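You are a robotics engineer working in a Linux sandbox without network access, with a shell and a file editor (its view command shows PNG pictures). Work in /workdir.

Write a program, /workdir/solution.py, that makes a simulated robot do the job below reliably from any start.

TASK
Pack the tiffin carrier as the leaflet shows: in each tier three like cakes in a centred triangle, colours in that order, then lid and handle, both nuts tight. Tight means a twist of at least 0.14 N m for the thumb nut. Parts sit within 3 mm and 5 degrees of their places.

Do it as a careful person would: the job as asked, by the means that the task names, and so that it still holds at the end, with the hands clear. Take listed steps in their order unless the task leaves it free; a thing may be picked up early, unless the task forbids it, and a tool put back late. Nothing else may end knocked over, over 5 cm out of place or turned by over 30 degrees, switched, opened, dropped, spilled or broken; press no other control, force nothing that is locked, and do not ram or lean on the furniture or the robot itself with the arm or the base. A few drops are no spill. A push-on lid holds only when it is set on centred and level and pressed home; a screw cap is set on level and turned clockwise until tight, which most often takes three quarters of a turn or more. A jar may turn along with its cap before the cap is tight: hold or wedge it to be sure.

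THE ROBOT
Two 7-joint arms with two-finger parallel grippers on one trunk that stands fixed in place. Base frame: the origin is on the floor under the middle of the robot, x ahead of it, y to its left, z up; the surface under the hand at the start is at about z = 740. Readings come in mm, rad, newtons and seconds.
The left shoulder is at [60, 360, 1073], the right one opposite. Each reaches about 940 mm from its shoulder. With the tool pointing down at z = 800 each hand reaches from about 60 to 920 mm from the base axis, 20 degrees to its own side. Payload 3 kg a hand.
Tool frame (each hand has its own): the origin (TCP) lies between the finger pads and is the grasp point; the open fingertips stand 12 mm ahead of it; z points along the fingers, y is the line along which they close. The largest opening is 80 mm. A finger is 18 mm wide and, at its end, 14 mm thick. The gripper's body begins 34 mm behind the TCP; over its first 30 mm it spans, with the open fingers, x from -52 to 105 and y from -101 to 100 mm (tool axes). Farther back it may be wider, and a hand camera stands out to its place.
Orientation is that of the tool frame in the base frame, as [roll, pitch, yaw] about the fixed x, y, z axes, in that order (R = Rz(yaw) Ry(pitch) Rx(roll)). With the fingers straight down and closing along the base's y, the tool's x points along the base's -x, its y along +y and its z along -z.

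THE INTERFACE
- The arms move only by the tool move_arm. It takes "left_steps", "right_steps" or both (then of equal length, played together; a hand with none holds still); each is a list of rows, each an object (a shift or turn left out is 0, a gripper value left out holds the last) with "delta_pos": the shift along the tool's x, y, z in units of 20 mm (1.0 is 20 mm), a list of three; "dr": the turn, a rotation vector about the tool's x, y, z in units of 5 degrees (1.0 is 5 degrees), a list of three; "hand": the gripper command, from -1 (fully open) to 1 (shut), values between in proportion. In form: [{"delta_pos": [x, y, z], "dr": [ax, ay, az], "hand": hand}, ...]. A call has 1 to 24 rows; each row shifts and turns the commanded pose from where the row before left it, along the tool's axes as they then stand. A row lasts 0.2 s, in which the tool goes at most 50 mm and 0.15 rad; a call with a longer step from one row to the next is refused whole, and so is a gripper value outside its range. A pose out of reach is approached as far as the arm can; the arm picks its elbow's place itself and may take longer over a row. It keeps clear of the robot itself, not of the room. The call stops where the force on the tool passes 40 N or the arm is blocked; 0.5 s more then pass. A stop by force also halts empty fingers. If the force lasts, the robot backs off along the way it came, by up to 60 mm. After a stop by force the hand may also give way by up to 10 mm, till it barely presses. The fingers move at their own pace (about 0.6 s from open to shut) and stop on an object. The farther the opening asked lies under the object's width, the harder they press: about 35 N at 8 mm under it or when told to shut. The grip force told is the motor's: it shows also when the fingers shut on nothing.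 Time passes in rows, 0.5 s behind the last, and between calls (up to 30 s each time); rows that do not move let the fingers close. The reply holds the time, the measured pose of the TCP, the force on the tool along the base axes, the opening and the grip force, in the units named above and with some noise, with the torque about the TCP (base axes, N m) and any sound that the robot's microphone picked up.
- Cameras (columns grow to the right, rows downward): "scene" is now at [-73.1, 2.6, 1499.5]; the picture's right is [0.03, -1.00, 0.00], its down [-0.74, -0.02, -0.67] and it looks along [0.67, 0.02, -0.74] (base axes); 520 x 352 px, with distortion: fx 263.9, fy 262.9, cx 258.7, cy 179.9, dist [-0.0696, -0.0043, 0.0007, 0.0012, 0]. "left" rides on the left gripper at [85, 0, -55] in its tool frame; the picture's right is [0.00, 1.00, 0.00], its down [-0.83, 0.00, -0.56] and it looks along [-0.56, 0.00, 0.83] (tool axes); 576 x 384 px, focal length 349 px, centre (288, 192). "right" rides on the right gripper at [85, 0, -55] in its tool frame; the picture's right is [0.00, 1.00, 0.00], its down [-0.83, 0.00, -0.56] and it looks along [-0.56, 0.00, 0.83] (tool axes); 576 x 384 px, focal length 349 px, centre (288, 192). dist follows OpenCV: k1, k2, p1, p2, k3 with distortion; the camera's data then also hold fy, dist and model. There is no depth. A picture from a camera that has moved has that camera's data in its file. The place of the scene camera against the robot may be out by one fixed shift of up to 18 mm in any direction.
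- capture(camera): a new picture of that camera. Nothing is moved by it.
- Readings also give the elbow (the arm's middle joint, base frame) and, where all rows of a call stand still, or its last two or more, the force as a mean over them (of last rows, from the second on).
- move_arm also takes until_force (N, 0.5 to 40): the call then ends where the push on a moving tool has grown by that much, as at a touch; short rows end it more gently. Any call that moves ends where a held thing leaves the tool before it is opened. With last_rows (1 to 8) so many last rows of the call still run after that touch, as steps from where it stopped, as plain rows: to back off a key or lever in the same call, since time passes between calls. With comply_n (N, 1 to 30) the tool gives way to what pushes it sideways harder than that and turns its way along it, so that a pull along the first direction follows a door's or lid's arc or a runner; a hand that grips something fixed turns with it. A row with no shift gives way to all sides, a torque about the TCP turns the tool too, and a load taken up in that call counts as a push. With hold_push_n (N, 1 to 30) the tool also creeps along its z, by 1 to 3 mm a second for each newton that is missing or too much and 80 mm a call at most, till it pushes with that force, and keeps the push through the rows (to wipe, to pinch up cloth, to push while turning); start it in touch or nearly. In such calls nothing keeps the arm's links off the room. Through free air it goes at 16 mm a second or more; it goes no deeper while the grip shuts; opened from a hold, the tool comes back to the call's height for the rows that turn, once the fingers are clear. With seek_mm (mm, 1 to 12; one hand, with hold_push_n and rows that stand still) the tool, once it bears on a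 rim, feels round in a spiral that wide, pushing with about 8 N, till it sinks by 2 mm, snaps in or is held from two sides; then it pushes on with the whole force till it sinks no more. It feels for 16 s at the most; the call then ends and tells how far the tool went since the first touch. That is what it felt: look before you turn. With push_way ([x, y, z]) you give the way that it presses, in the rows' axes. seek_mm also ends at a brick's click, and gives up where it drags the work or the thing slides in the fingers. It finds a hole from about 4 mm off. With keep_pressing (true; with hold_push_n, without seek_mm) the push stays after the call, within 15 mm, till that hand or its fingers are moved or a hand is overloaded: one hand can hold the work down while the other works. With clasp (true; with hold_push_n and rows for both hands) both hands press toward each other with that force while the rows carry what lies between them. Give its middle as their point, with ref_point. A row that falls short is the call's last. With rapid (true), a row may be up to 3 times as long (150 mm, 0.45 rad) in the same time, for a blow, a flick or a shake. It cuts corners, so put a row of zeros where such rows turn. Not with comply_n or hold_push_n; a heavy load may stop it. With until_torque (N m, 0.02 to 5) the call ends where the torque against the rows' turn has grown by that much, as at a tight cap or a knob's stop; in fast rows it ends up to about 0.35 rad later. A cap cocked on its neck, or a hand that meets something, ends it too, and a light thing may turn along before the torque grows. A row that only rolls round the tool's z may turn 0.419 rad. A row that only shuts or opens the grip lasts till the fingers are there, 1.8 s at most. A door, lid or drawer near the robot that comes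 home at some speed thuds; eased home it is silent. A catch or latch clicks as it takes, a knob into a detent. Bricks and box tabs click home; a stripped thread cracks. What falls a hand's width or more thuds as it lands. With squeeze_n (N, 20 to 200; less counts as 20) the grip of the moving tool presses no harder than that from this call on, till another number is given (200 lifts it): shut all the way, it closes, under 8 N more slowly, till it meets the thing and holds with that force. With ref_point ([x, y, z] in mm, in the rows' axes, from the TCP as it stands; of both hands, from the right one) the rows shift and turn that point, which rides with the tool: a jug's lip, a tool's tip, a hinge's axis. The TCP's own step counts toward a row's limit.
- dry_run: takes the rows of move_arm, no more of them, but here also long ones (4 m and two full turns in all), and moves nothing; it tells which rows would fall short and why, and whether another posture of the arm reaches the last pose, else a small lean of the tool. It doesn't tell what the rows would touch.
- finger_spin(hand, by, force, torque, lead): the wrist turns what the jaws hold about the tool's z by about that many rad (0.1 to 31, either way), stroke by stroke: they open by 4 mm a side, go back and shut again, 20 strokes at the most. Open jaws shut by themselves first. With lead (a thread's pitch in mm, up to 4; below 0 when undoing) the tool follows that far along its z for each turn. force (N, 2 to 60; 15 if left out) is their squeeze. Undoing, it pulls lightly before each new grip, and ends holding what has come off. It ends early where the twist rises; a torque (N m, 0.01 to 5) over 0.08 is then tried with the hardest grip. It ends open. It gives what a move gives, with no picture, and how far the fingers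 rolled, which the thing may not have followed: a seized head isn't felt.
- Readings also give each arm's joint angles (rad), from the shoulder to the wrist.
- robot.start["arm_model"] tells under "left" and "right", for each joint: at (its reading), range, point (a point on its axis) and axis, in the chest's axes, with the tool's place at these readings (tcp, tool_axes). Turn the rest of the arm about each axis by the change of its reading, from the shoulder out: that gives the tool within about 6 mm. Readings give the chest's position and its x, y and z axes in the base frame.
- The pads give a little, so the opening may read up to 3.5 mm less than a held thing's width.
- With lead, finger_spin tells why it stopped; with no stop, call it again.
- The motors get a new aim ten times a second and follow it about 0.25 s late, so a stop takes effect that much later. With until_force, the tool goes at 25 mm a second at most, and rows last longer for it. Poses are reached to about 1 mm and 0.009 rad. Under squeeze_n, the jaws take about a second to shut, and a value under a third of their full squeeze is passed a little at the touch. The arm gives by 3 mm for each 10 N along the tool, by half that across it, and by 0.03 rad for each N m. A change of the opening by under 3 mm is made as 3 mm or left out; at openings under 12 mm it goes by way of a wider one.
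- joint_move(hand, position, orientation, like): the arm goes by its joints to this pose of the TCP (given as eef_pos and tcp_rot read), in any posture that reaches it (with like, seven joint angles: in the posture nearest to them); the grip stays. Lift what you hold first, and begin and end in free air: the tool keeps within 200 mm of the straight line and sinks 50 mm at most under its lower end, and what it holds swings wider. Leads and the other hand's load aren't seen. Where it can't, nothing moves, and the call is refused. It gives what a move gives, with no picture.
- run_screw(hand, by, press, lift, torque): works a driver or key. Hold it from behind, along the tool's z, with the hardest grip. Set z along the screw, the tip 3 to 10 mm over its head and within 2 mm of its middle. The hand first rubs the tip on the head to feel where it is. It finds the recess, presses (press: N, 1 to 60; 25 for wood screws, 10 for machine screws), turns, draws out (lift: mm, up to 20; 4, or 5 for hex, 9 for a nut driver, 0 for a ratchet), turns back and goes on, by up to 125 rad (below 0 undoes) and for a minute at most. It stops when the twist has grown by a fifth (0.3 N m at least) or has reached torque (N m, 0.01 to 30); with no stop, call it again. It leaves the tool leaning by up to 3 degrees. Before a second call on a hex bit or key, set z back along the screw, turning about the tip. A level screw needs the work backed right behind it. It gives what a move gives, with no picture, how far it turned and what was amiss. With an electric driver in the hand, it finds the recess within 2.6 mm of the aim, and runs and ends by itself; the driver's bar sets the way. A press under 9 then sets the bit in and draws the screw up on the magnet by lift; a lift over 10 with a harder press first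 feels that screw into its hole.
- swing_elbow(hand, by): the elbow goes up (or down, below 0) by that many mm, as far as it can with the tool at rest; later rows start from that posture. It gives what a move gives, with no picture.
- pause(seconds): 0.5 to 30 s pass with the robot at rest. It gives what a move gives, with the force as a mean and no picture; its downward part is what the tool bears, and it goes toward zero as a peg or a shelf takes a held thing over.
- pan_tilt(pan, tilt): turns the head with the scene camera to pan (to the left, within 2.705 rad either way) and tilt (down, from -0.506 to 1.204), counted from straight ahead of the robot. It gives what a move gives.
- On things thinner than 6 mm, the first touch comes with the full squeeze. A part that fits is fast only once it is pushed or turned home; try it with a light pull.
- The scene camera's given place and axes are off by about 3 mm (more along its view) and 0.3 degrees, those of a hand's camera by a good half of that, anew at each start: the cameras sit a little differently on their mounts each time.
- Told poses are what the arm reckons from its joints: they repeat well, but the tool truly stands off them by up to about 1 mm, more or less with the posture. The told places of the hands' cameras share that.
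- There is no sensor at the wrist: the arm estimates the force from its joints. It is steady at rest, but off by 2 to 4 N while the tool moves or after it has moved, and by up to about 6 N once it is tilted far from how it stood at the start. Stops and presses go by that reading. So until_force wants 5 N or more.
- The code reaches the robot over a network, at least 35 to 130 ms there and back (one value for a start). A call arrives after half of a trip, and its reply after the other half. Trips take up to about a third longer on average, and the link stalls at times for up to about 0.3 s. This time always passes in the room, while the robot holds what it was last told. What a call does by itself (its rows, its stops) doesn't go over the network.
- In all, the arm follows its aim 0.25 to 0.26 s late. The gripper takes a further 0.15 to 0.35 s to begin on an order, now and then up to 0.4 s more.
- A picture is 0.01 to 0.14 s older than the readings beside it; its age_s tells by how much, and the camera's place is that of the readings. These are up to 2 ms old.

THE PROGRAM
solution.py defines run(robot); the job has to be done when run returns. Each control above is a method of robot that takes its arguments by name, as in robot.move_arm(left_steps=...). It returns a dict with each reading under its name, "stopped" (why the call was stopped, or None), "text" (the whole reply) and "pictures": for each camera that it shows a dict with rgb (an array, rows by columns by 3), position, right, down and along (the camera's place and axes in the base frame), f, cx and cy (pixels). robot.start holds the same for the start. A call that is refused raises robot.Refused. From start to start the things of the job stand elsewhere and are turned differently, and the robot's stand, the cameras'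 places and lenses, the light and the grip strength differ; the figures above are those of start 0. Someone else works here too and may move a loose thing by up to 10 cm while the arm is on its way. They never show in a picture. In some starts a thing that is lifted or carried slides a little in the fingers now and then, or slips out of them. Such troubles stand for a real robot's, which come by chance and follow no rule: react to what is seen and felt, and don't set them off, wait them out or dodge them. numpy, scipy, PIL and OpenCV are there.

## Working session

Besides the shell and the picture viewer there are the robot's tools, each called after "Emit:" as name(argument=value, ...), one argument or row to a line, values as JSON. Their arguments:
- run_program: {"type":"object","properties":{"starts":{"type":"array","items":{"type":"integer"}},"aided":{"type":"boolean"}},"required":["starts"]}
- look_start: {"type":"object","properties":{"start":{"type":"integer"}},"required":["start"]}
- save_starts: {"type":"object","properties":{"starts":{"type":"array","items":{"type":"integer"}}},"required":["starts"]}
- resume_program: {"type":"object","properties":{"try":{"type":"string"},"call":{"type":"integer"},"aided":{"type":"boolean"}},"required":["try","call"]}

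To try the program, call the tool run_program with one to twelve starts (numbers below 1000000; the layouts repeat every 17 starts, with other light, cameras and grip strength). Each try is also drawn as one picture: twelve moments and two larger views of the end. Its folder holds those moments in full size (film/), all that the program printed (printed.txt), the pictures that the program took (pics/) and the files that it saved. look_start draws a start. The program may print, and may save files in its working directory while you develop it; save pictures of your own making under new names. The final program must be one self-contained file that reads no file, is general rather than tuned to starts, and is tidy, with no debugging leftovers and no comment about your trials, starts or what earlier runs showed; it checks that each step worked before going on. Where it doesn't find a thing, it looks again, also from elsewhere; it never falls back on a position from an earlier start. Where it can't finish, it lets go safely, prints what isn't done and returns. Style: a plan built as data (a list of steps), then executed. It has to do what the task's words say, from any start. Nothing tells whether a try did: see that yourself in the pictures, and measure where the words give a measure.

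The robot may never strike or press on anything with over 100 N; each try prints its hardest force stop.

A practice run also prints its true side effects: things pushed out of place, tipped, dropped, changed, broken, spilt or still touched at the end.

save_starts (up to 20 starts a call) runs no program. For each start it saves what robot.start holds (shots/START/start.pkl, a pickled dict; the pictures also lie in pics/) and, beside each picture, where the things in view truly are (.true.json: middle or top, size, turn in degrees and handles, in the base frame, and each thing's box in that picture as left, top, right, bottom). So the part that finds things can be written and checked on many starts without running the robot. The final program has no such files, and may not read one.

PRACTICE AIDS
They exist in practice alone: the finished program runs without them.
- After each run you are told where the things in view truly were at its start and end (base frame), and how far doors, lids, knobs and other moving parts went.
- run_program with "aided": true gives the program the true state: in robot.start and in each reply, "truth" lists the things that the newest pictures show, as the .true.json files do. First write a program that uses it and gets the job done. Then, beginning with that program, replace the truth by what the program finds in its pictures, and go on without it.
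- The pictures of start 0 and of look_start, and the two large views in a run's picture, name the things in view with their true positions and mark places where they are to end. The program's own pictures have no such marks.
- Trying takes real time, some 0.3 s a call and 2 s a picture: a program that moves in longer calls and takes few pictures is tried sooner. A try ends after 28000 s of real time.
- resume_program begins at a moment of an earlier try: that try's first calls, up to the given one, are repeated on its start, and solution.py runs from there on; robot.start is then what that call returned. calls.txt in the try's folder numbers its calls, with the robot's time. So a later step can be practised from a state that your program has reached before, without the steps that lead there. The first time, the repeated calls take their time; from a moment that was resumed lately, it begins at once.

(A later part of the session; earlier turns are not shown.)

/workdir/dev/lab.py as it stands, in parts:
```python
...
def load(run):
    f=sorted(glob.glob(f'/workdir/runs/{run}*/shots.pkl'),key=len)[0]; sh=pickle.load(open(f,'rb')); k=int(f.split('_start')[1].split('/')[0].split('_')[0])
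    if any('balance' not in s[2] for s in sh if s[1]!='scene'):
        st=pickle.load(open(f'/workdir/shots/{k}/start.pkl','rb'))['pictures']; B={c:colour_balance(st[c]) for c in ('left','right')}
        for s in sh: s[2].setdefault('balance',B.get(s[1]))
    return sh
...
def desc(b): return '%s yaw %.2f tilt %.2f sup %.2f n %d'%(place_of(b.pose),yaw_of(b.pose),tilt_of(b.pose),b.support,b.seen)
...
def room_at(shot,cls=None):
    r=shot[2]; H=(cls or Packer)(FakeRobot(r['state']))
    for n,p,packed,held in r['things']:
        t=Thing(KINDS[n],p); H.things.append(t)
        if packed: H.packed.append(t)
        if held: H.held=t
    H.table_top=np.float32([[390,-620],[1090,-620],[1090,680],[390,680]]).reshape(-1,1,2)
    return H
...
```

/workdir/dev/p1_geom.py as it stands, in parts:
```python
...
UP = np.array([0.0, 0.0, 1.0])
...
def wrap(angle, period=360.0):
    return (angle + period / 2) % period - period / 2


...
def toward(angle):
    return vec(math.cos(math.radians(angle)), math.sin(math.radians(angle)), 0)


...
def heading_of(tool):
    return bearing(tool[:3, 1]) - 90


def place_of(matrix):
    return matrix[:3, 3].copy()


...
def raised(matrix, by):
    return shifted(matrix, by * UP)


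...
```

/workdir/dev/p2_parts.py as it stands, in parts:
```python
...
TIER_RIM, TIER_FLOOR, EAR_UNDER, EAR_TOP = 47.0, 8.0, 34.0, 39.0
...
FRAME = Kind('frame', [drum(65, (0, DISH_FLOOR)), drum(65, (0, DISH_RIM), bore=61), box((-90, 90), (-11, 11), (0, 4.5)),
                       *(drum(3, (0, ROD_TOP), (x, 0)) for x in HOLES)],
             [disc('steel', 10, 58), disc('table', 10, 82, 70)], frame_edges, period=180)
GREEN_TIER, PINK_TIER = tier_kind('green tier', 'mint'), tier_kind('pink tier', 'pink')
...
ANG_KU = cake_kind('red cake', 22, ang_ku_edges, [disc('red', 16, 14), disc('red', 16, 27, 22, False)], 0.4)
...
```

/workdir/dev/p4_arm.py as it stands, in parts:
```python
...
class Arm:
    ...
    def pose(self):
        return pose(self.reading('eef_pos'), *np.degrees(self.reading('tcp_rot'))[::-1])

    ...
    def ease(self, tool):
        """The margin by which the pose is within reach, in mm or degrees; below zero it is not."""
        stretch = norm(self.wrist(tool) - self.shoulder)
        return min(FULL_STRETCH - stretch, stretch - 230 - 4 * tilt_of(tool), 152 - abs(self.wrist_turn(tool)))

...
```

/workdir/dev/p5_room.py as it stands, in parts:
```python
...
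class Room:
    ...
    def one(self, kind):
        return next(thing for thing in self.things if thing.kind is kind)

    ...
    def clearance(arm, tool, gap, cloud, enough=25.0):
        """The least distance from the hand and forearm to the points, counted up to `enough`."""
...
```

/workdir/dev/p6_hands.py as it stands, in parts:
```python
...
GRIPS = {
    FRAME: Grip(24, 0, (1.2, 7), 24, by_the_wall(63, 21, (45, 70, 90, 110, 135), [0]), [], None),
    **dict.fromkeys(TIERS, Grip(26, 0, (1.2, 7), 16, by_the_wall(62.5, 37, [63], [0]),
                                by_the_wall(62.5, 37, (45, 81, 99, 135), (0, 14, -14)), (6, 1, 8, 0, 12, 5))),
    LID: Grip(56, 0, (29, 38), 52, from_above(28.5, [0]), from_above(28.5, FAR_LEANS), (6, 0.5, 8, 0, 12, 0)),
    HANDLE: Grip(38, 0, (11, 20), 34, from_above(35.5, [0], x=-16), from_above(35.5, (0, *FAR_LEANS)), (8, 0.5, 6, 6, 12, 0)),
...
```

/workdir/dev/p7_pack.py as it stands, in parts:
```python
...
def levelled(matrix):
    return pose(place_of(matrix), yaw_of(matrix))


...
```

```bash
cd /workdir; for d in runs/027*; do echo $d; cat $d/t.txt; done
```

```text
runs/027_start17
red W33.5  F0.8 33.8/1.1 > 33.8/2.0 [-0.4 -0.2 19. ] t1 | W32.5  F2.0 32.9/1.7 > 32.9/1.9 [-0.5  0.4 19.2] t0 | 35.2/0.7>32.9/2.0 35.2/0.9>32.7/2.2 35.0/1.0>32.7/1.8 35.4/0.8>32.2/2.7! 35.4/1.0>32.2/2.8! 35.4/0.9>32.2/2.4!
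yel W33.5  F-0.1 33.6/2.4 > 33.8/0.3 [-0.7 -0.8 23.4] t0 | W32.5  F1.9 32.7/1.6 > 32.7/1.3 [-1.4 -2.2 21.9] t0 | 35.6/0.2>31.5/2.4! 35.4/0.1>32.7/9.7 35.2/0.1>32.7/2.1 35.6/0.0>26.7/15.8! 35.4/0.0>29.9/3.9! 34.7/0.0>32.2/1.2!
red W33.5  F1.2 34.3/1.3 > 34.0/2.1 [ 0.3 -0.3 19.8] t0 | W32.5  F3.5 32.9/2.7 > 32.9/3.1 [ 1.2  0.2 19.7] t0 | 35.2/1.6!>32.9/2.4 35.2/1.9>32.9/3.1 35.2/0.8!>32.9/2.3 35.2/0.8!>32.9/3.0 35.2/1.0!>32.9/2.4 35.2/0.9!>32.9/2.8
gre W33.5  F13.4 33.8/0.1 > 34.0/0.1 [-0.1 -0.8 55.9] t0 | W32.5  F14.8 31.7/0.0 > 32.0/0.1 [ 0.2 -0.7 56.5] t0 | 35.2/0.6>32.9/2.7 35.2/1.2!>32.9/2.4 35.2/0.4!>32.9/2.5 35.0/1.3>32.7/2.4 35.0/0.7>32.7/2.2 35.0/0.8!>32.7/2.7
gre W33.5  F13.1 33.6/0.0 > 33.8/0.1 [-1.3 -0.9 56.5] t0 | W32.5  F11.7 32.4/0.1 > 32.7/0.0 [ 0.2 -1.5 57.1] t0 | 33.6/2.0 33.8/1.7 33.8/2.0 35.0/1.4!>32.7/2.6 35.0/1.1!>32.7/3.5 33.8/1.7
gre W33.5  F15.7 33.4/0.1 > 33.8/0.1 [ 0.4  0.2 57.5] t0 | W32.5  F16.1 32.4/0.0 > 32.7/0.1 [ 0.5 -0.8 57.4] t0 | 35.0/1.0!>32.9/3.1 35.2/1.2!>32.9/2.6 35.2/1.6!>32.9/3.0 35.2/1.6!>32.9/2.7 35.2/0.5!>32.9/2.5 35.2/0.8!>32.9/2.9
yel W33.5  F13.5 33.8/2.0 > 33.1/0.1 [-0.8  0.1 56.4] t0 | W32.5  F12.1 32.7/1.7 > 32.2/0.0 [ 0.1  1.7 56.1] t0 | 35.4/1.1>32.2/2.8! 35.4/0.7>32.4/3.2! 29.9/14.2 35.2/0.6>32.9/2.4 35.0/0.7>32.7/2.8 33.4/1.9
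yel W33.5  F9.9 33.8/1.8 > 33.1/0.1 [ 0.2 -0.8 59.1] t0 | W32.5  F11.1 32.4/0.4 > 32.2/0.1 [ 1.1  0.1 59.7] t0 | 35.2/0.9>32.9/1.9 35.0/0.7>32.7/1.9 35.6/0.2>32.4/2.8! 35.4/0.5>32.2/2.7! 35.2/1.0>32.2/3.3! 35.2/0.7>32.9/2.0
runs/027_start18
yel W33.5  F14.6 33.5/0.7 > 33.0/0.0 [ 0.4  1.7 55.3] t0 | W32.5  F19.5 33.0/3.7 > 32.1/0.1 [-0.6 -0.9 55.7] t0 | 35.4/1.1>31.8/5.0! 35.1/1.2!>32.3/3.8! 33.9/2.4! 35.1/0.8!>27.3/17.5! 34.9/0.1>31.8/3.3! 34.9/0.6>31.8/3.6!
red W33.5  F-0.1 34.0/1.3 > 33.7/0.1 [-3.2 -1.2 58.9] t0 | W32.5  F5.3 33.0/3.5 STOP> 26.7/15.0 [-3.7  1.  30.4] t2 | 35.1/0.0>32.6/1.4 35.6/0.0>26.6/16.0! 35.6/0.0>31.2/3.1 35.1/0.0>32.6/1.7 35.6/0.1>31.2/3.3 35.1/0.0>32.5/1.1
red W33.5  F-0.9 34.3/1.9 > 33.7/2.4 [-1.6 -0.3 19.4] t0 | W32.5  F6.9 33.0/3.1 > 33.0/2.6 [-2.4 -0.4 21.4] t0 | 35.3/0.6>27.0/17.6! 34.9/0.6>31.8/3.2! 35.0/0.3>31.9/3.7! 35.0/0.0>31.8/3.1! 35.0/0.8>31.8/3.7! 35.0/0.4>31.8/3.4!
gre W33.5  F13.6 33.6/0.1 > 33.7/0.0 [-0.7 -0.1 56.2] t0 | W32.5  F15.7 32.6/0.1 > 32.8/0.0 [-0.5 -1.6 58.6] t0 | 35.1/0.9!>32.3/4.1! 33.7/2.7 35.1/1.1!>32.3/4.2! 33.9/1.9 35.1/1.5>32.3/4.8! 33.7/2.5
gre W33.5  F16.2 33.5/0.0 > 33.7/0.2 [-0.1 -1.6 56.4] t0 | W32.5  F17.2 32.6/0.0 > 32.8/0.0 [-0.7 -0.6 56.5] t0 | 35.1/0.9!>32.3/4.4! 34.0/2.7! 35.3/1.3!>31.6/5.4! 35.1/1.4!>32.3/4.7! 34.0/2.4! 35.1/1.5!>31.6/5.5!
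yel W33.5  F-1.1 33.5/2.3 > 33.5/1.4 [ 2.   2.2 22.1] t0 | W32.5  F15.4 33.3/3.4 > 33.0/2.1 [ 2.6  0.  25. ] t1 | 35.1/0.2>32.1/3.1! 35.1/0.5>32.1/3.3! 35.1/0.0>26.7/16.5! 34.9/0.1>32.2/0.8! 35.1/0.2>32.5/1.0 35.6/0.2>31.1/2.0!
yel W33.5  F-0.3 34.0/0.0 > 34.0/0.0 [80.2 21.1 61.7] t0 | W32.5  F0.8 32.1/0.0 > 32.1/0.0 [80.5 20.4 61.7] t0 | 35.0/0.1>32.1/0.0 35.0/0.1>32.1/0.0 35.0/0.1>32.1/0.2 35.0/0.0>32.1/0.1 35.0/0.0>32.1/0.0 35.0/0.1>32.1/0.1
```

```bash
cd /workdir; cat > tmp/t20.py <<'E'
exec(open('/workdir/dev/lab.py').read())
sh=load('017'); H=room_at(sh[26]); tier=H.one(GREEN_TIER); print(desc(tier), desc(H.one(FRAME)))
TRI=[26 * toward(angle) + TIER_FLOOR * UP for angle in (90, 210, 330)]
g=GRIPS[ANG_KU]
for seat in TRI+[-s*(1,1,-1) for s in TRI]:
    goal=levelled(tier.pose)@pose(seat); print('seat',place_of(goal))
    for arm in H.arms:
        for gi,grasp in enumerate(g.fine):
            cloud=H.cloud(); o=[]
            for turn in range(0,360,10):
                tool=goal@pose(yaw=turn)@grasp
                e=min(arm.ease(tool), arm.ease(raised(tool, 60))); c=H.clearance(arm,tool,41,cloud,12)
                if c>0.5: o.append('%d:%.1f%s'%(wrap(heading_of(tool)),c,'' if e>5 else 'x'))
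            print('  ',arm.side,gi,' '.join(o))
E
python3 tmp/t20.py
```

```text
[641.58 102.73 747.45] yaw -92.14 tilt 0.08 sup 0.00 n 0 [642.13 102.31 739.41] yaw -91.70 tilt 0.11 sup 0.00 n 0
seat [667.56 101.76 755.45]
   left 0 
   left 1 177:1.0
   left 2 -2:1.4
   right 0 
   right 1 177:1.0
   right 2 -2:1.4
seat [629.43 125.72 755.45]
   left 0 -72:1.0 107:1.0x 117:2.3x 127:1.1x
   left 1 107:2.7x 117:4.5x 127:2.9x
   left 2 -82:1.0 -72:2.7 -62:4.5 -52:2.9
   right 0 -72:1.0x 107:1.0 117:2.3 127:1.1
   right 1 107:2.7 117:4.5 127:2.9
   right 2 -82:1.0x -72:2.7x -62:4.5x -52:2.9
seat [627.75  80.72 755.45]
   left 0 47:1.0 57:2.2 67:0.9
   left 1 
   left 2 57:3.8 67:2.7 77:0.9x
   right 0 47:1.0 57:2.2 67:0.9
   right 1 
   right 2 57:3.8 67:2.7 77:0.9
seat [615.6  103.7  755.45]
   left 0 
   left 1 -2:1.3
   left 2 177:1.3
   right 0 
   right 1 -2:1.3
   right 2 177:1.3
seat [653.73  79.75 755.45]
   left 0 -72:1.0 -62:2.4 -52:0.9 107:1.0x 117:1.6x
   left 1 -72:2.8 -62:4.4 -52:2.8
   left 2 97:0.9x 107:2.8x 117:4.4x 127:2.8x
   right 0 -72:1.0x -62:2.4 -52:0.9 107:1.0 117:1.6
   right 1 -72:2.8x -62:4.4 -52:2.8
   right 2 97:0.9 107:2.8 117:4.4 127:2.8
seat [655.41 124.75 755.45]
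   left 0 -132:1.0 -122:2.4 -112:1.1
   left 1 
   left 2 -122:3.6 -112:2.8 -102:1.0
   right 0 -132:1.0 -122:2.4x -112:1.1x
   right 1 
   right 2 -122:3.6x -112:2.8x -102:1.0x
```

```bash
cd /workdir/dev; ls; wc -l p*.py; cat p0_head.py p1_geom.py p2_parts.py
```

```text
base0.py
base1.py
build.sh
e1.py
e2.py
e3.py
e4.py
e5.py
e6.py
lab.py
p0_head.py
p1_geom.py
p2_parts.py
p3_fit.py
p4_arm.py
p5_room.py
p6_hands.py
p7_pack.py
rec.py
show.py
   15 p0_head.py
  150 p1_geom.py
  231 p2_parts.py
  261 p3_fit.py
  144 p4_arm.py
  171 p5_room.py
  231 p6_hands.py
  159 p7_pack.py
 1362 total
"""Packs the tiffin carrier in the order of its leaflet.

Lengths are in mm and angles in degrees. A pose is a 4 x 4 matrix in the base frame. A part's own
origin is the middle of its underside, with x along the line through its two holes or rods.
"""
import functools
import itertools
import math
from collections import namedtuple

import cv2
import numpy as np
from scipy.spatial import ConvexHull, cKDTree
from scipy.spatial.transform import Rotation


# ---------------------------------------------------------------- geometry

UP = np.array([0.0, 0.0, 1.0])


def vec(*values):
    return np.array(values, float)


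def norm(v):
    return np.linalg.norm(v, axis=-1)


def unit(v):
    return v / np.maximum(norm(v), 1e-9)[..., None]


def wrap(angle, period=360.0):
    return (angle + period / 2) % period - period / 2


def bearing(v):
    return math.degrees(math.atan2(v[1], v[0]))


def toward(angle):
    return vec(math.cos(math.radians(angle)), math.sin(math.radians(angle)), 0)


def pose(place=(0, 0, 0), yaw=0.0, pitch=0.0, roll=0.0):
    matrix = np.eye(4)
    matrix[:3, :3] = Rotation.from_euler('xyz', [roll, pitch, yaw], degrees=True).as_matrix()
    matrix[:3, 3] = place
    return matrix


def tool_pose(place, heading=0.0, lean=0.0):
    """Fingers down, the hand's camera facing `heading`, the fingertips leant that way by `lean`."""
    return pose(place, heading, -lean) @ np.diag([-1.0, 1.0, -1.0, 1.0])


def heading_of(tool):
    return bearing(tool[:3, 1]) - 90


def place_of(matrix):
    return matrix[:3, 3].copy()


def yaw_of(matrix):
    return bearing(matrix[:3, 0])


def tilt_of(matrix):
    return math.degrees(math.acos(min(1.0, abs(matrix[2, 2]))))


def shifted(matrix, by):
    return pose(by) @ matrix


def raised(matrix, by):
    return shifted(matrix, by * UP)


def nudged(matrix, twist):
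    """The pose shifted by twist[:3] and turned about its own origin by twist[3:] (rad, base axes)."""
    result = matrix.copy()
    result[:3, :3] = Rotation.from_rotvec(twist[3:]).as_matrix() @ matrix[:3, :3]
    result[:3, 3] += twist[:3]
    return result


def twist_between(start, end):
    turn = Rotation.from_matrix(end[:3, :3] @ start[:3, :3].T).as_rotvec()
    return np.r_[end[:3, 3] - start[:3, 3], turn]


def inverse(matrix):
    return np.linalg.inv(matrix)


def carried(matrix, points):
    return np.asarray(points, float) @ matrix[:3, :3].T + matrix[:3, 3]


def circle(radius, height, count, centre=(0, 0)):
    angle = (np.arange(count) + 0.5) * 2 * np.pi / count
    return np.c_[centre[0] + radius * np.cos(angle), centre[1] + radius * np.sin(angle), np.full(count, height)]


# A solid is a box, or an upright cylinder with an optional bore; a shape is a list of solids.
Solid = namedtuple('Solid', 'centre half bore')


def box(x, y, z):
    spans = np.sort(np.array([x, y, z], float))
    return Solid(spans.mean(1), (spans[:, 1] - spans[:, 0]) / 2, None)


def drum(radius, z, centre=(0, 0), bore=0.0):
    return Solid(vec(*centre, (z[0] + z[1]) / 2), vec(radius, radius, abs(z[1] - z[0]) / 2), bore)


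def distance_to(shape, points):
    """Signed distance from points to a shape."""
    least = np.full(points.shape[:-1], np.inf)
    for centre, half, bore in shape:
        offset = np.abs(points - centre)
        over = offset - half
        if bore is not None:
            radial = np.hypot(offset[..., 0], offset[..., 1])
            over[..., 0] = np.maximum(radial - half[0], bore - radial) if bore else radial - half[0]
            over[..., 1] = -np.inf
        least = np.minimum(least, norm(np.maximum(over, 0)) + np.minimum(over.max(-1), 0))
    return least


def hidden_by(shape, points, eye, shrink):
    """Which points' lines of sight pass through the shape, taken `shrink` smaller all round."""
    ways, hidden = eye - points + 1e-9, np.zeros(len(points), bool)
    for centre, half, bore in shape:
        start, half = points - centre, np.maximum(half - shrink, 0)
        crossings = (np.array([-half, half])[:, None] - start) / ways
        enter = np.maximum(crossings.min(0).max(1), 2 / norm(ways))
        leave = np.minimum(crossings.max(0).min(1), 1)
        through = enter < leave
        if bore is not None:
            nearest = np.clip(-(start * ways)[:, :2].sum(1) / norm(ways[:, :2]) ** 2, enter, leave)
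            radial = norm(start[:, :2] + np.array([nearest, enter, leave])[..., None] * ways[:, :2])
            through &= (radial[0] < half[0]) & (radial.max(0) > bore + shrink)
        hidden |= through
    return hidden


def skin_of(shape, spacing=4.0):
    """Points spread over a shape's surface."""
    clouds = []
    for centre, half, bore in shape:
        axes = [np.linspace(-h, h, int(2 * h / spacing) + 2) for h in half]
        grid = np.stack(np.meshgrid(*axes), -1).reshape(-1, 3)
        if bore is None:
            clouds.append(centre + grid[np.isclose(np.abs(grid), half).any(1)])
            continue
        radial = np.hypot(grid[:, 0], grid[:, 1])
        clouds.append(centre + grid[np.isclose(grid[:, 2], half[2]) & (radial < half[0]) & (radial > bore)])
        clouds += [centre + circle(r, z, int(6.3 * r / spacing) + 4) for r in (half[0], bore) if r for z in axes[2]]
    return np.vstack(clouds)



# ---------------------------------------------------------------- the parts

TABLE = 740.0
HOLES = (-79.0, 79.0)
ROD_TOP, DISH_FLOOR, DISH_RIM = 180.0, 8.0, 12.0
TIER_RIM, TIER_FLOOR, EAR_UNDER, EAR_TOP = 47.0, 8.0, 34.0, 39.0
TIER_PITCH, LID_SEAT = 44.0, 44.0
KNOB_TOP, BAR_TOP, NUT_TOP, TRAY_TOP = 30.0, 5.0, 14.0, 6.0

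# An edge is a run of points with tangents, the part lying to the left as the camera sees it. Its
# tint weighs red, green and blue so that the left side is the higher; ANY takes every contrast.
Edge = namedtuple('Edge', 'points tangents tint')
ANY, LIGHT = vec(0, 0, 0), vec(0.58, 0.58, 0.58)


def ring(radius, height, eye, centre=(0, 0), tint=ANY, hole=False, side=0, spacing=3.0):
    """A level circle; side 1 keeps the arc that faces the eye, side -1 the far arc."""
    points = circle(radius, height, max(20, int(6.3 * radius / spacing)), centre)
    outward = unit((points - vec(*centre, height)))
    keep = side * (unit(eye - points) * outward).sum(1) >= 0.05 * abs(side)
    return Edge(points[keep], np.cross(UP, outward[keep]) * (-1 if hole else 1), tint)


def line(start, end, tint=ANY, spacing=2.0):
    start, end = vec(*start), vec(*end)
    count = max(2, int(norm(end - start) / spacing))
    share = (np.arange(count)[:, None] + 0.5) / count
    return Edge(start + share * (end - start), np.tile(unit(end - start), (count, 1)), tint)


def flanks(radius, z, eye, centre=(0, 0), tint=ANY, spacing=2.0):
    """The two outlines of an upright cylinder."""
    middle = vec(*centre, 0)
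    away = (eye - middle)[:2]
    spread = math.degrees(math.acos(min(1.0, radius / norm(away))))
    right, left = (middle + radius * toward(bearing(away) + sign * spread) for sign in (1, -1))
    return [line(right + z[0] * UP, right + z[1] * UP, tint, spacing),
            line(left + z[1] * UP, left + z[0] * UP, tint, spacing)]


def outline(profile, eye, tint):
    """The silhouette of a convex turned shape, given as (radius, height) pairs."""
    points = np.vstack([circle(radius, height, 60) for radius, height in profile])
    ahead = unit(points.mean(0) - eye)
    right = unit(np.cross(ahead, UP + vec(1e-3, 0, 0)))
    rays = points - eye
    flat = np.c_[rays @ right, rays @ np.cross(right, ahead)] / (rays @ ahead)[:, None]
    corners = points[ConvexHull(flat).vertices]
    steps = np.roll(corners, -1, 0) - corners
    counts = np.ceil(norm(steps) / 2.5).astype(int)
    share = np.concatenate([(np.arange(n) + 0.5) / n for n in counts])[:, None]
    return Edge(np.repeat(corners, counts, 0) + share * np.repeat(steps, counts, 0),
                np.repeat(unit(steps), counts, 0), tint)


def frame_edges(eye):
    edges = [ring(64.9, DISH_RIM, eye), ring(61.4, DISH_RIM - 0.4, eye, hole=True, side=-1)]
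    for x in HOLES:
        corners = [np.sign(x) * vec(along, across, 0) + 4.5 * UP
                   for along, across in ((67, -11), (90, -11), (90, 11), (67, 11))]
        edges += [line(a, b) for a, b in zip(corners, corners[1:])]
        edges += flanks(3.1, (8, ROD_TOP - 24), eye, (x, 0), spacing=4)
        edges += flanks(3.0, (ROD_TOP - 22, ROD_TOP - 2), eye, (x, 0), spacing=0.8)
        edges.append(ring(2.0, ROD_TOP, eye, (x, 0), side=-1))
    return edges


def tier_edges(eye):
    close = norm(eye - TIER_RIM * UP) < 130
    step = 1.2 if close else 3.0
    edges = [ring(64.0, TIER_RIM, eye, side=-1), ring(64.0, TIER_RIM - 0.3, eye, tint=LIGHT, side=1, spacing=step),
             ring(61.0, TIER_RIM, eye, tint=LIGHT, hole=True), *flanks(64.0, (6, TIER_RIM - 4), eye, spacing=step)]
    if close:
        edges.append(ring(64.4, TIER_RIM - 2, eye, tint=-LIGHT, side=1, spacing=step))
    for x in HOLES:
        ear = ring(9.5, EAR_TOP, eye, (x, 0), spacing=1.2)
        free = np.abs(ear.points[:, 0]) > abs(x) - 6
        edges += [Edge(ear.points[free], ear.tangents[free], ANY),
                  ring(4.45, EAR_TOP, eye, (x, 0), hole=True, spacing=0.9)]
    return edges


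def lid_edges(eye):
    return [ring(65.3, 7.2, eye, tint=vec(-0.3, 0.9, 0.3)), ring(17.9, 28.5, eye, tint=-LIGHT, side=-1, spacing=2),
            ring(16.7, 15.0, eye, tint=-LIGHT, side=1, spacing=2), *flanks(17.6, (18, 27), eye, tint=-LIGHT)]


def handle_edges(eye):
    corners = [(x, y, BAR_TOP) for x, y in ((-91, -11), (91, -11), (91, 11), (-91, 11), (-91, -11))]
    edges = [line(a, b) for a, b in zip(corners, corners[1:])]
    for s in (-1, 1):
        edges += [line((36.8 * s, -8 * s, 41.5), (36.8 * s, 8 * s, 41.5), LIGHT, spacing=1),
                  line((34.3 * s, 8 * s, 41.5), (34.3 * s, -8 * s, 41.5), LIGHT, spacing=1)]
    return edges + [ring(4.5, BAR_TOP, eye, (x, 0), hole=True, spacing=0.8) for x in HOLES]


def nut_edges(eye):
    return [ring(12.8, NUT_TOP, eye, tint=vec(0.4, 0.8, -0.45), spacing=1.5),
            ring(3.0, NUT_TOP, eye, tint=vec(0.7, 0.7, 0), hole=True, spacing=0.8)]


def ang_ku_edges(eye):
    return [outline([(17.7, 0.6), (18.4, 7.4), (17.1, 14.2), (9.6, 20.5)], eye, vec(0.7, -0.7, -0.1))]


def pandan_edges(eye):
    return [outline([(15.5, 0.1), (18.6, 16.9), (16.4, 20.0)], eye, vec(-0.55, 0.8, -0.25)),
            outline([(9.6, 17.9), (8.3, 21.5)], eye, vec(0.6, 0.3, 0.75))]


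def apam_edges(eye):
    return [outline([(17.8, 14.5), (18.8, 17.3), (15.0, 23.8)], eye, vec(0.4, 0.4, -0.8))]


# Bounds on log(red / green), log(blue / green) and green in a balanced picture.
COLOURS = {
    'table': ((0.22, -0.42, 30), (0.42, -0.16, 160)),
    'steel': ((-0.03, -0.21, 95), (0.14, 0.08, 999)),
    'slate': ((-0.22, -0.06, 20), (0.04, 0.25, 125)),
    'mint': ((-0.50, -0.45, 45), (-0.07, -0.06, 999)),
    'pink': ((0.22, -0.10, 40), (0.70, 0.18, 999)),
    'cream': ((0.02, -0.56, 70), (0.20, -0.21, 999)),
    'brass': ((0.22, -3.00, 55), (0.48, -0.68, 150)),
    'red': ((0.70, -1.00, 5), (3.00, 0.35, 999)),
    'leaf': ((-1.20, -2.00, 20), (-0.18, -0.45, 999)),
    'yellow': ((-0.02, -3.00, 105), (0.28, -0.70, 999)),
}

# A patch is a level solid that shows a colour from above, or that must not show it.
Patch = namedtuple('Patch', 'colour solid wanted', defaults=[True])


def disc(colour, height, radius, bore=0.0, wanted=True):
    return Patch(colour, drum(radius, (height - 1, height + 1), bore=bore), wanted)


def strip(colour, height, x, y, wanted=True):
    return Patch(colour, box(x, y, (height - 1, height + 1)), wanted)


class Kind:
    """What a sort of thing looks like. Turned by `period` it looks the same; 0 stands for round."""

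    def __init__(self, name, shape, patches, edges=None, period=0, yaws=(0,), roughness=0.0):
        self.name, self.shape, self.patches, self.edges = name, shape, patches, edges
        self.period, self.yaws, self.roughness = period, yaws, roughness
        self.skin = skin_of(shape, 4.0 if edges else 8.0)
        self.radius, self.height = norm(self.skin[:, :2]).max(), self.skin[:, 2].max()


def tier_kind(name, colour):
    shape = [drum(64, (0, TIER_FLOOR)), drum(64, (0, TIER_RIM), bore=61),
             *(drum(9.5, (EAR_UNDER, EAR_TOP), (x, 0), bore=4.45) for x in HOLES)]
    patches = [disc(colour, TIER_RIM, 61, 45), disc(colour, TIER_RIM, 78, 68, False), disc('slate', 28, 14, wanted=False)]
    return Kind(name, shape, patches, tier_edges, period=180)


def cake_kind(name, height, edges, patches, roughness):
    return Kind(name, [drum(18.5, (0, height - 5)), drum(9, (0, height))], patches, edges, roughness=roughness)


FRAME = Kind('frame', [drum(65, (0, DISH_FLOOR)), drum(65, (0, DISH_RIM), bore=61), box((-90, 90), (-11, 11), (0, 4.5)),
                       *(drum(3, (0, ROD_TOP), (x, 0)) for x in HOLES)],
             [disc('steel', 10, 58), disc('table', 10, 82, 70)], frame_edges, period=180)
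GREEN_TIER, PINK_TIER = tier_kind('green tier', 'mint'), tier_kind('pink tier', 'pink')
CREAM_TIER = tier_kind('cream tier', 'cream')
LID = Kind('lid', [drum(65, (0, 7)), drum(48, (0, 11)), drum(28, (0, 14)), drum(17, (0, KNOB_TOP))],
           [disc('mint', 10, 60, 36), disc('slate', 28, 14)], lid_edges)
HANDLE = Kind('handle', [box((-91, 91), (-11, 11), (0, BAR_TOP)), box((-37, 37), (-8, 8), (28, 43.5)),
                         *(box((s * 34, s * 37), (-8, 8), (0, 41.7)) for s in (-1, 1))],
              [strip('steel', 5, (55, 89), (-9, 9)), strip('steel', 5, (-89, -55), (-9, 9)),
               strip('table', 5, (-89, 89), (15, 23)), strip('table', 5, (-89, 89), (-23, -15)),
               strip('steel', 36, (-28, 28), (-4, 4), False)], handle_edges, period=180, yaws=range(0, 180, 5))
NUT = Kind('thumb nut', [drum(13, (0, NUT_TOP))], [disc('brass', 13, 10.5, 5), disc('brass', 13, 22, 16, False)],
           nut_edges, roughness=0.15)
ANG_KU = cake_kind('red cake', 22, ang_ku_edges, [disc('red', 16, 14), disc('red', 16, 27, 22, False)], 0.4)
PANDAN = cake_kind('green cake', 23, pandan_edges, [disc('steel', 25, 5), disc('leaf', 23, 17, 12.5)], 0.4)
APAM = cake_kind('yellow cake', 26, apam_edges, [disc('yellow', 24, 15), disc('yellow', 24, 27, 22, False)], 0.7)
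TRAY = Kind('tray', [box((-66, 66), (-166, 166), (0, TRAY_TOP))],
            [strip('leaf', 6, (-58, 58), (-158, 158)), strip('table', 6, (-66, 66), (-166, 166), False)],
            yaws=range(-20, 21, 2))
LEAFLET = Kind('leaflet', [box((0.577 * z - 4, 0.577 * z + 16), (-215, 215), (z, z + 18)) for z in range(0, 270, 18)],
               [strip('steel', 14, (2, 14), (-205, 205)), strip('steel', 90, (40, 64), (-205, 205)),
                strip('table', 0, (-24, -6), (-205, 205))], yaws=range(-20, 21, 2))
CAKES, TIERS = (ANG_KU, PANDAN, APAM), (GREEN_TIER, PINK_TIER, CREAM_TIER)
STOCK = {TRAY: 1, LEAFLET: 1, FRAME: 1, LID: 1, HANDLE: 1, **dict.fromkeys(TIERS, 1), **dict.fromkeys(CAKES, 3), NUT: 2}


class Thing:
    """One thing in the room; `support` is the share of its edges that the last fit found."""

    def __init__(self, kind, where):
        self.kind, self.pose = kind, where.copy()
        self.support, self.seen = 0.0, 0

    @property
    def place(self):
        return place_of(self.pose)

    @property
    def skin(self):
        return carried(self.pose, self.kind.skin)

    @property
    def confirmed(self):
        return self.seen >= 20 and self.support > (0.3 if self.kind in CAKES else 0.6)

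    def distance(self, points):
        return distance_to(self.kind.shape, carried(inverse(self.pose), points))


HAND_CORNERS = [(x, side * y, z) for x, y, z in ((109, 14, -45), (-52, 18, -41), (19, 101, -34), (-19, 101, -34))
                for side in (-1, 1)]


def hand_shape(gap):
    """The gripper and wrist in the tool frame, with the fingers `gap` apart."""
    shape = [box((-18.5, 18.5), (-101, 101), (-100, -34)), box((-22, 22), (0, 101), (-100, -55)),
             box((-26, 26), (-55, 55), (-100, -34)), drum(34, (-110, -65)), drum(45, (-260, -100)),
             box((-32, 32), (0, 92), (-160, -88)), box((-39, 39), (0, 55), (-160, -95)), drum(26, (-145, -103), (-45, 45)),
             box((-8, 8), (-108, -40), (-122, -80)), box((-52, -25), (-18, 18), (-82, -41)),
             box((71, 109), (-14, 14), (-83, -45)), box((25, 80), (-6, 6), (-96, -66))]
    return shape + finger_shape(gap)


def finger_shape(gap):
    sections = ((9, 0, 15, (-7, 12)), (9.5, 6, 19, (-14, -7)), (10, 10, 22.5, (-21, -14)), (10.5, 12, 26, (-34, -21)))
    return [box((-half, half), (s * (gap / 2 + inner), s * (gap / 2 + outer)), z)
            for half, inner, outer, z in sections for s in (-1, 1)]
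```

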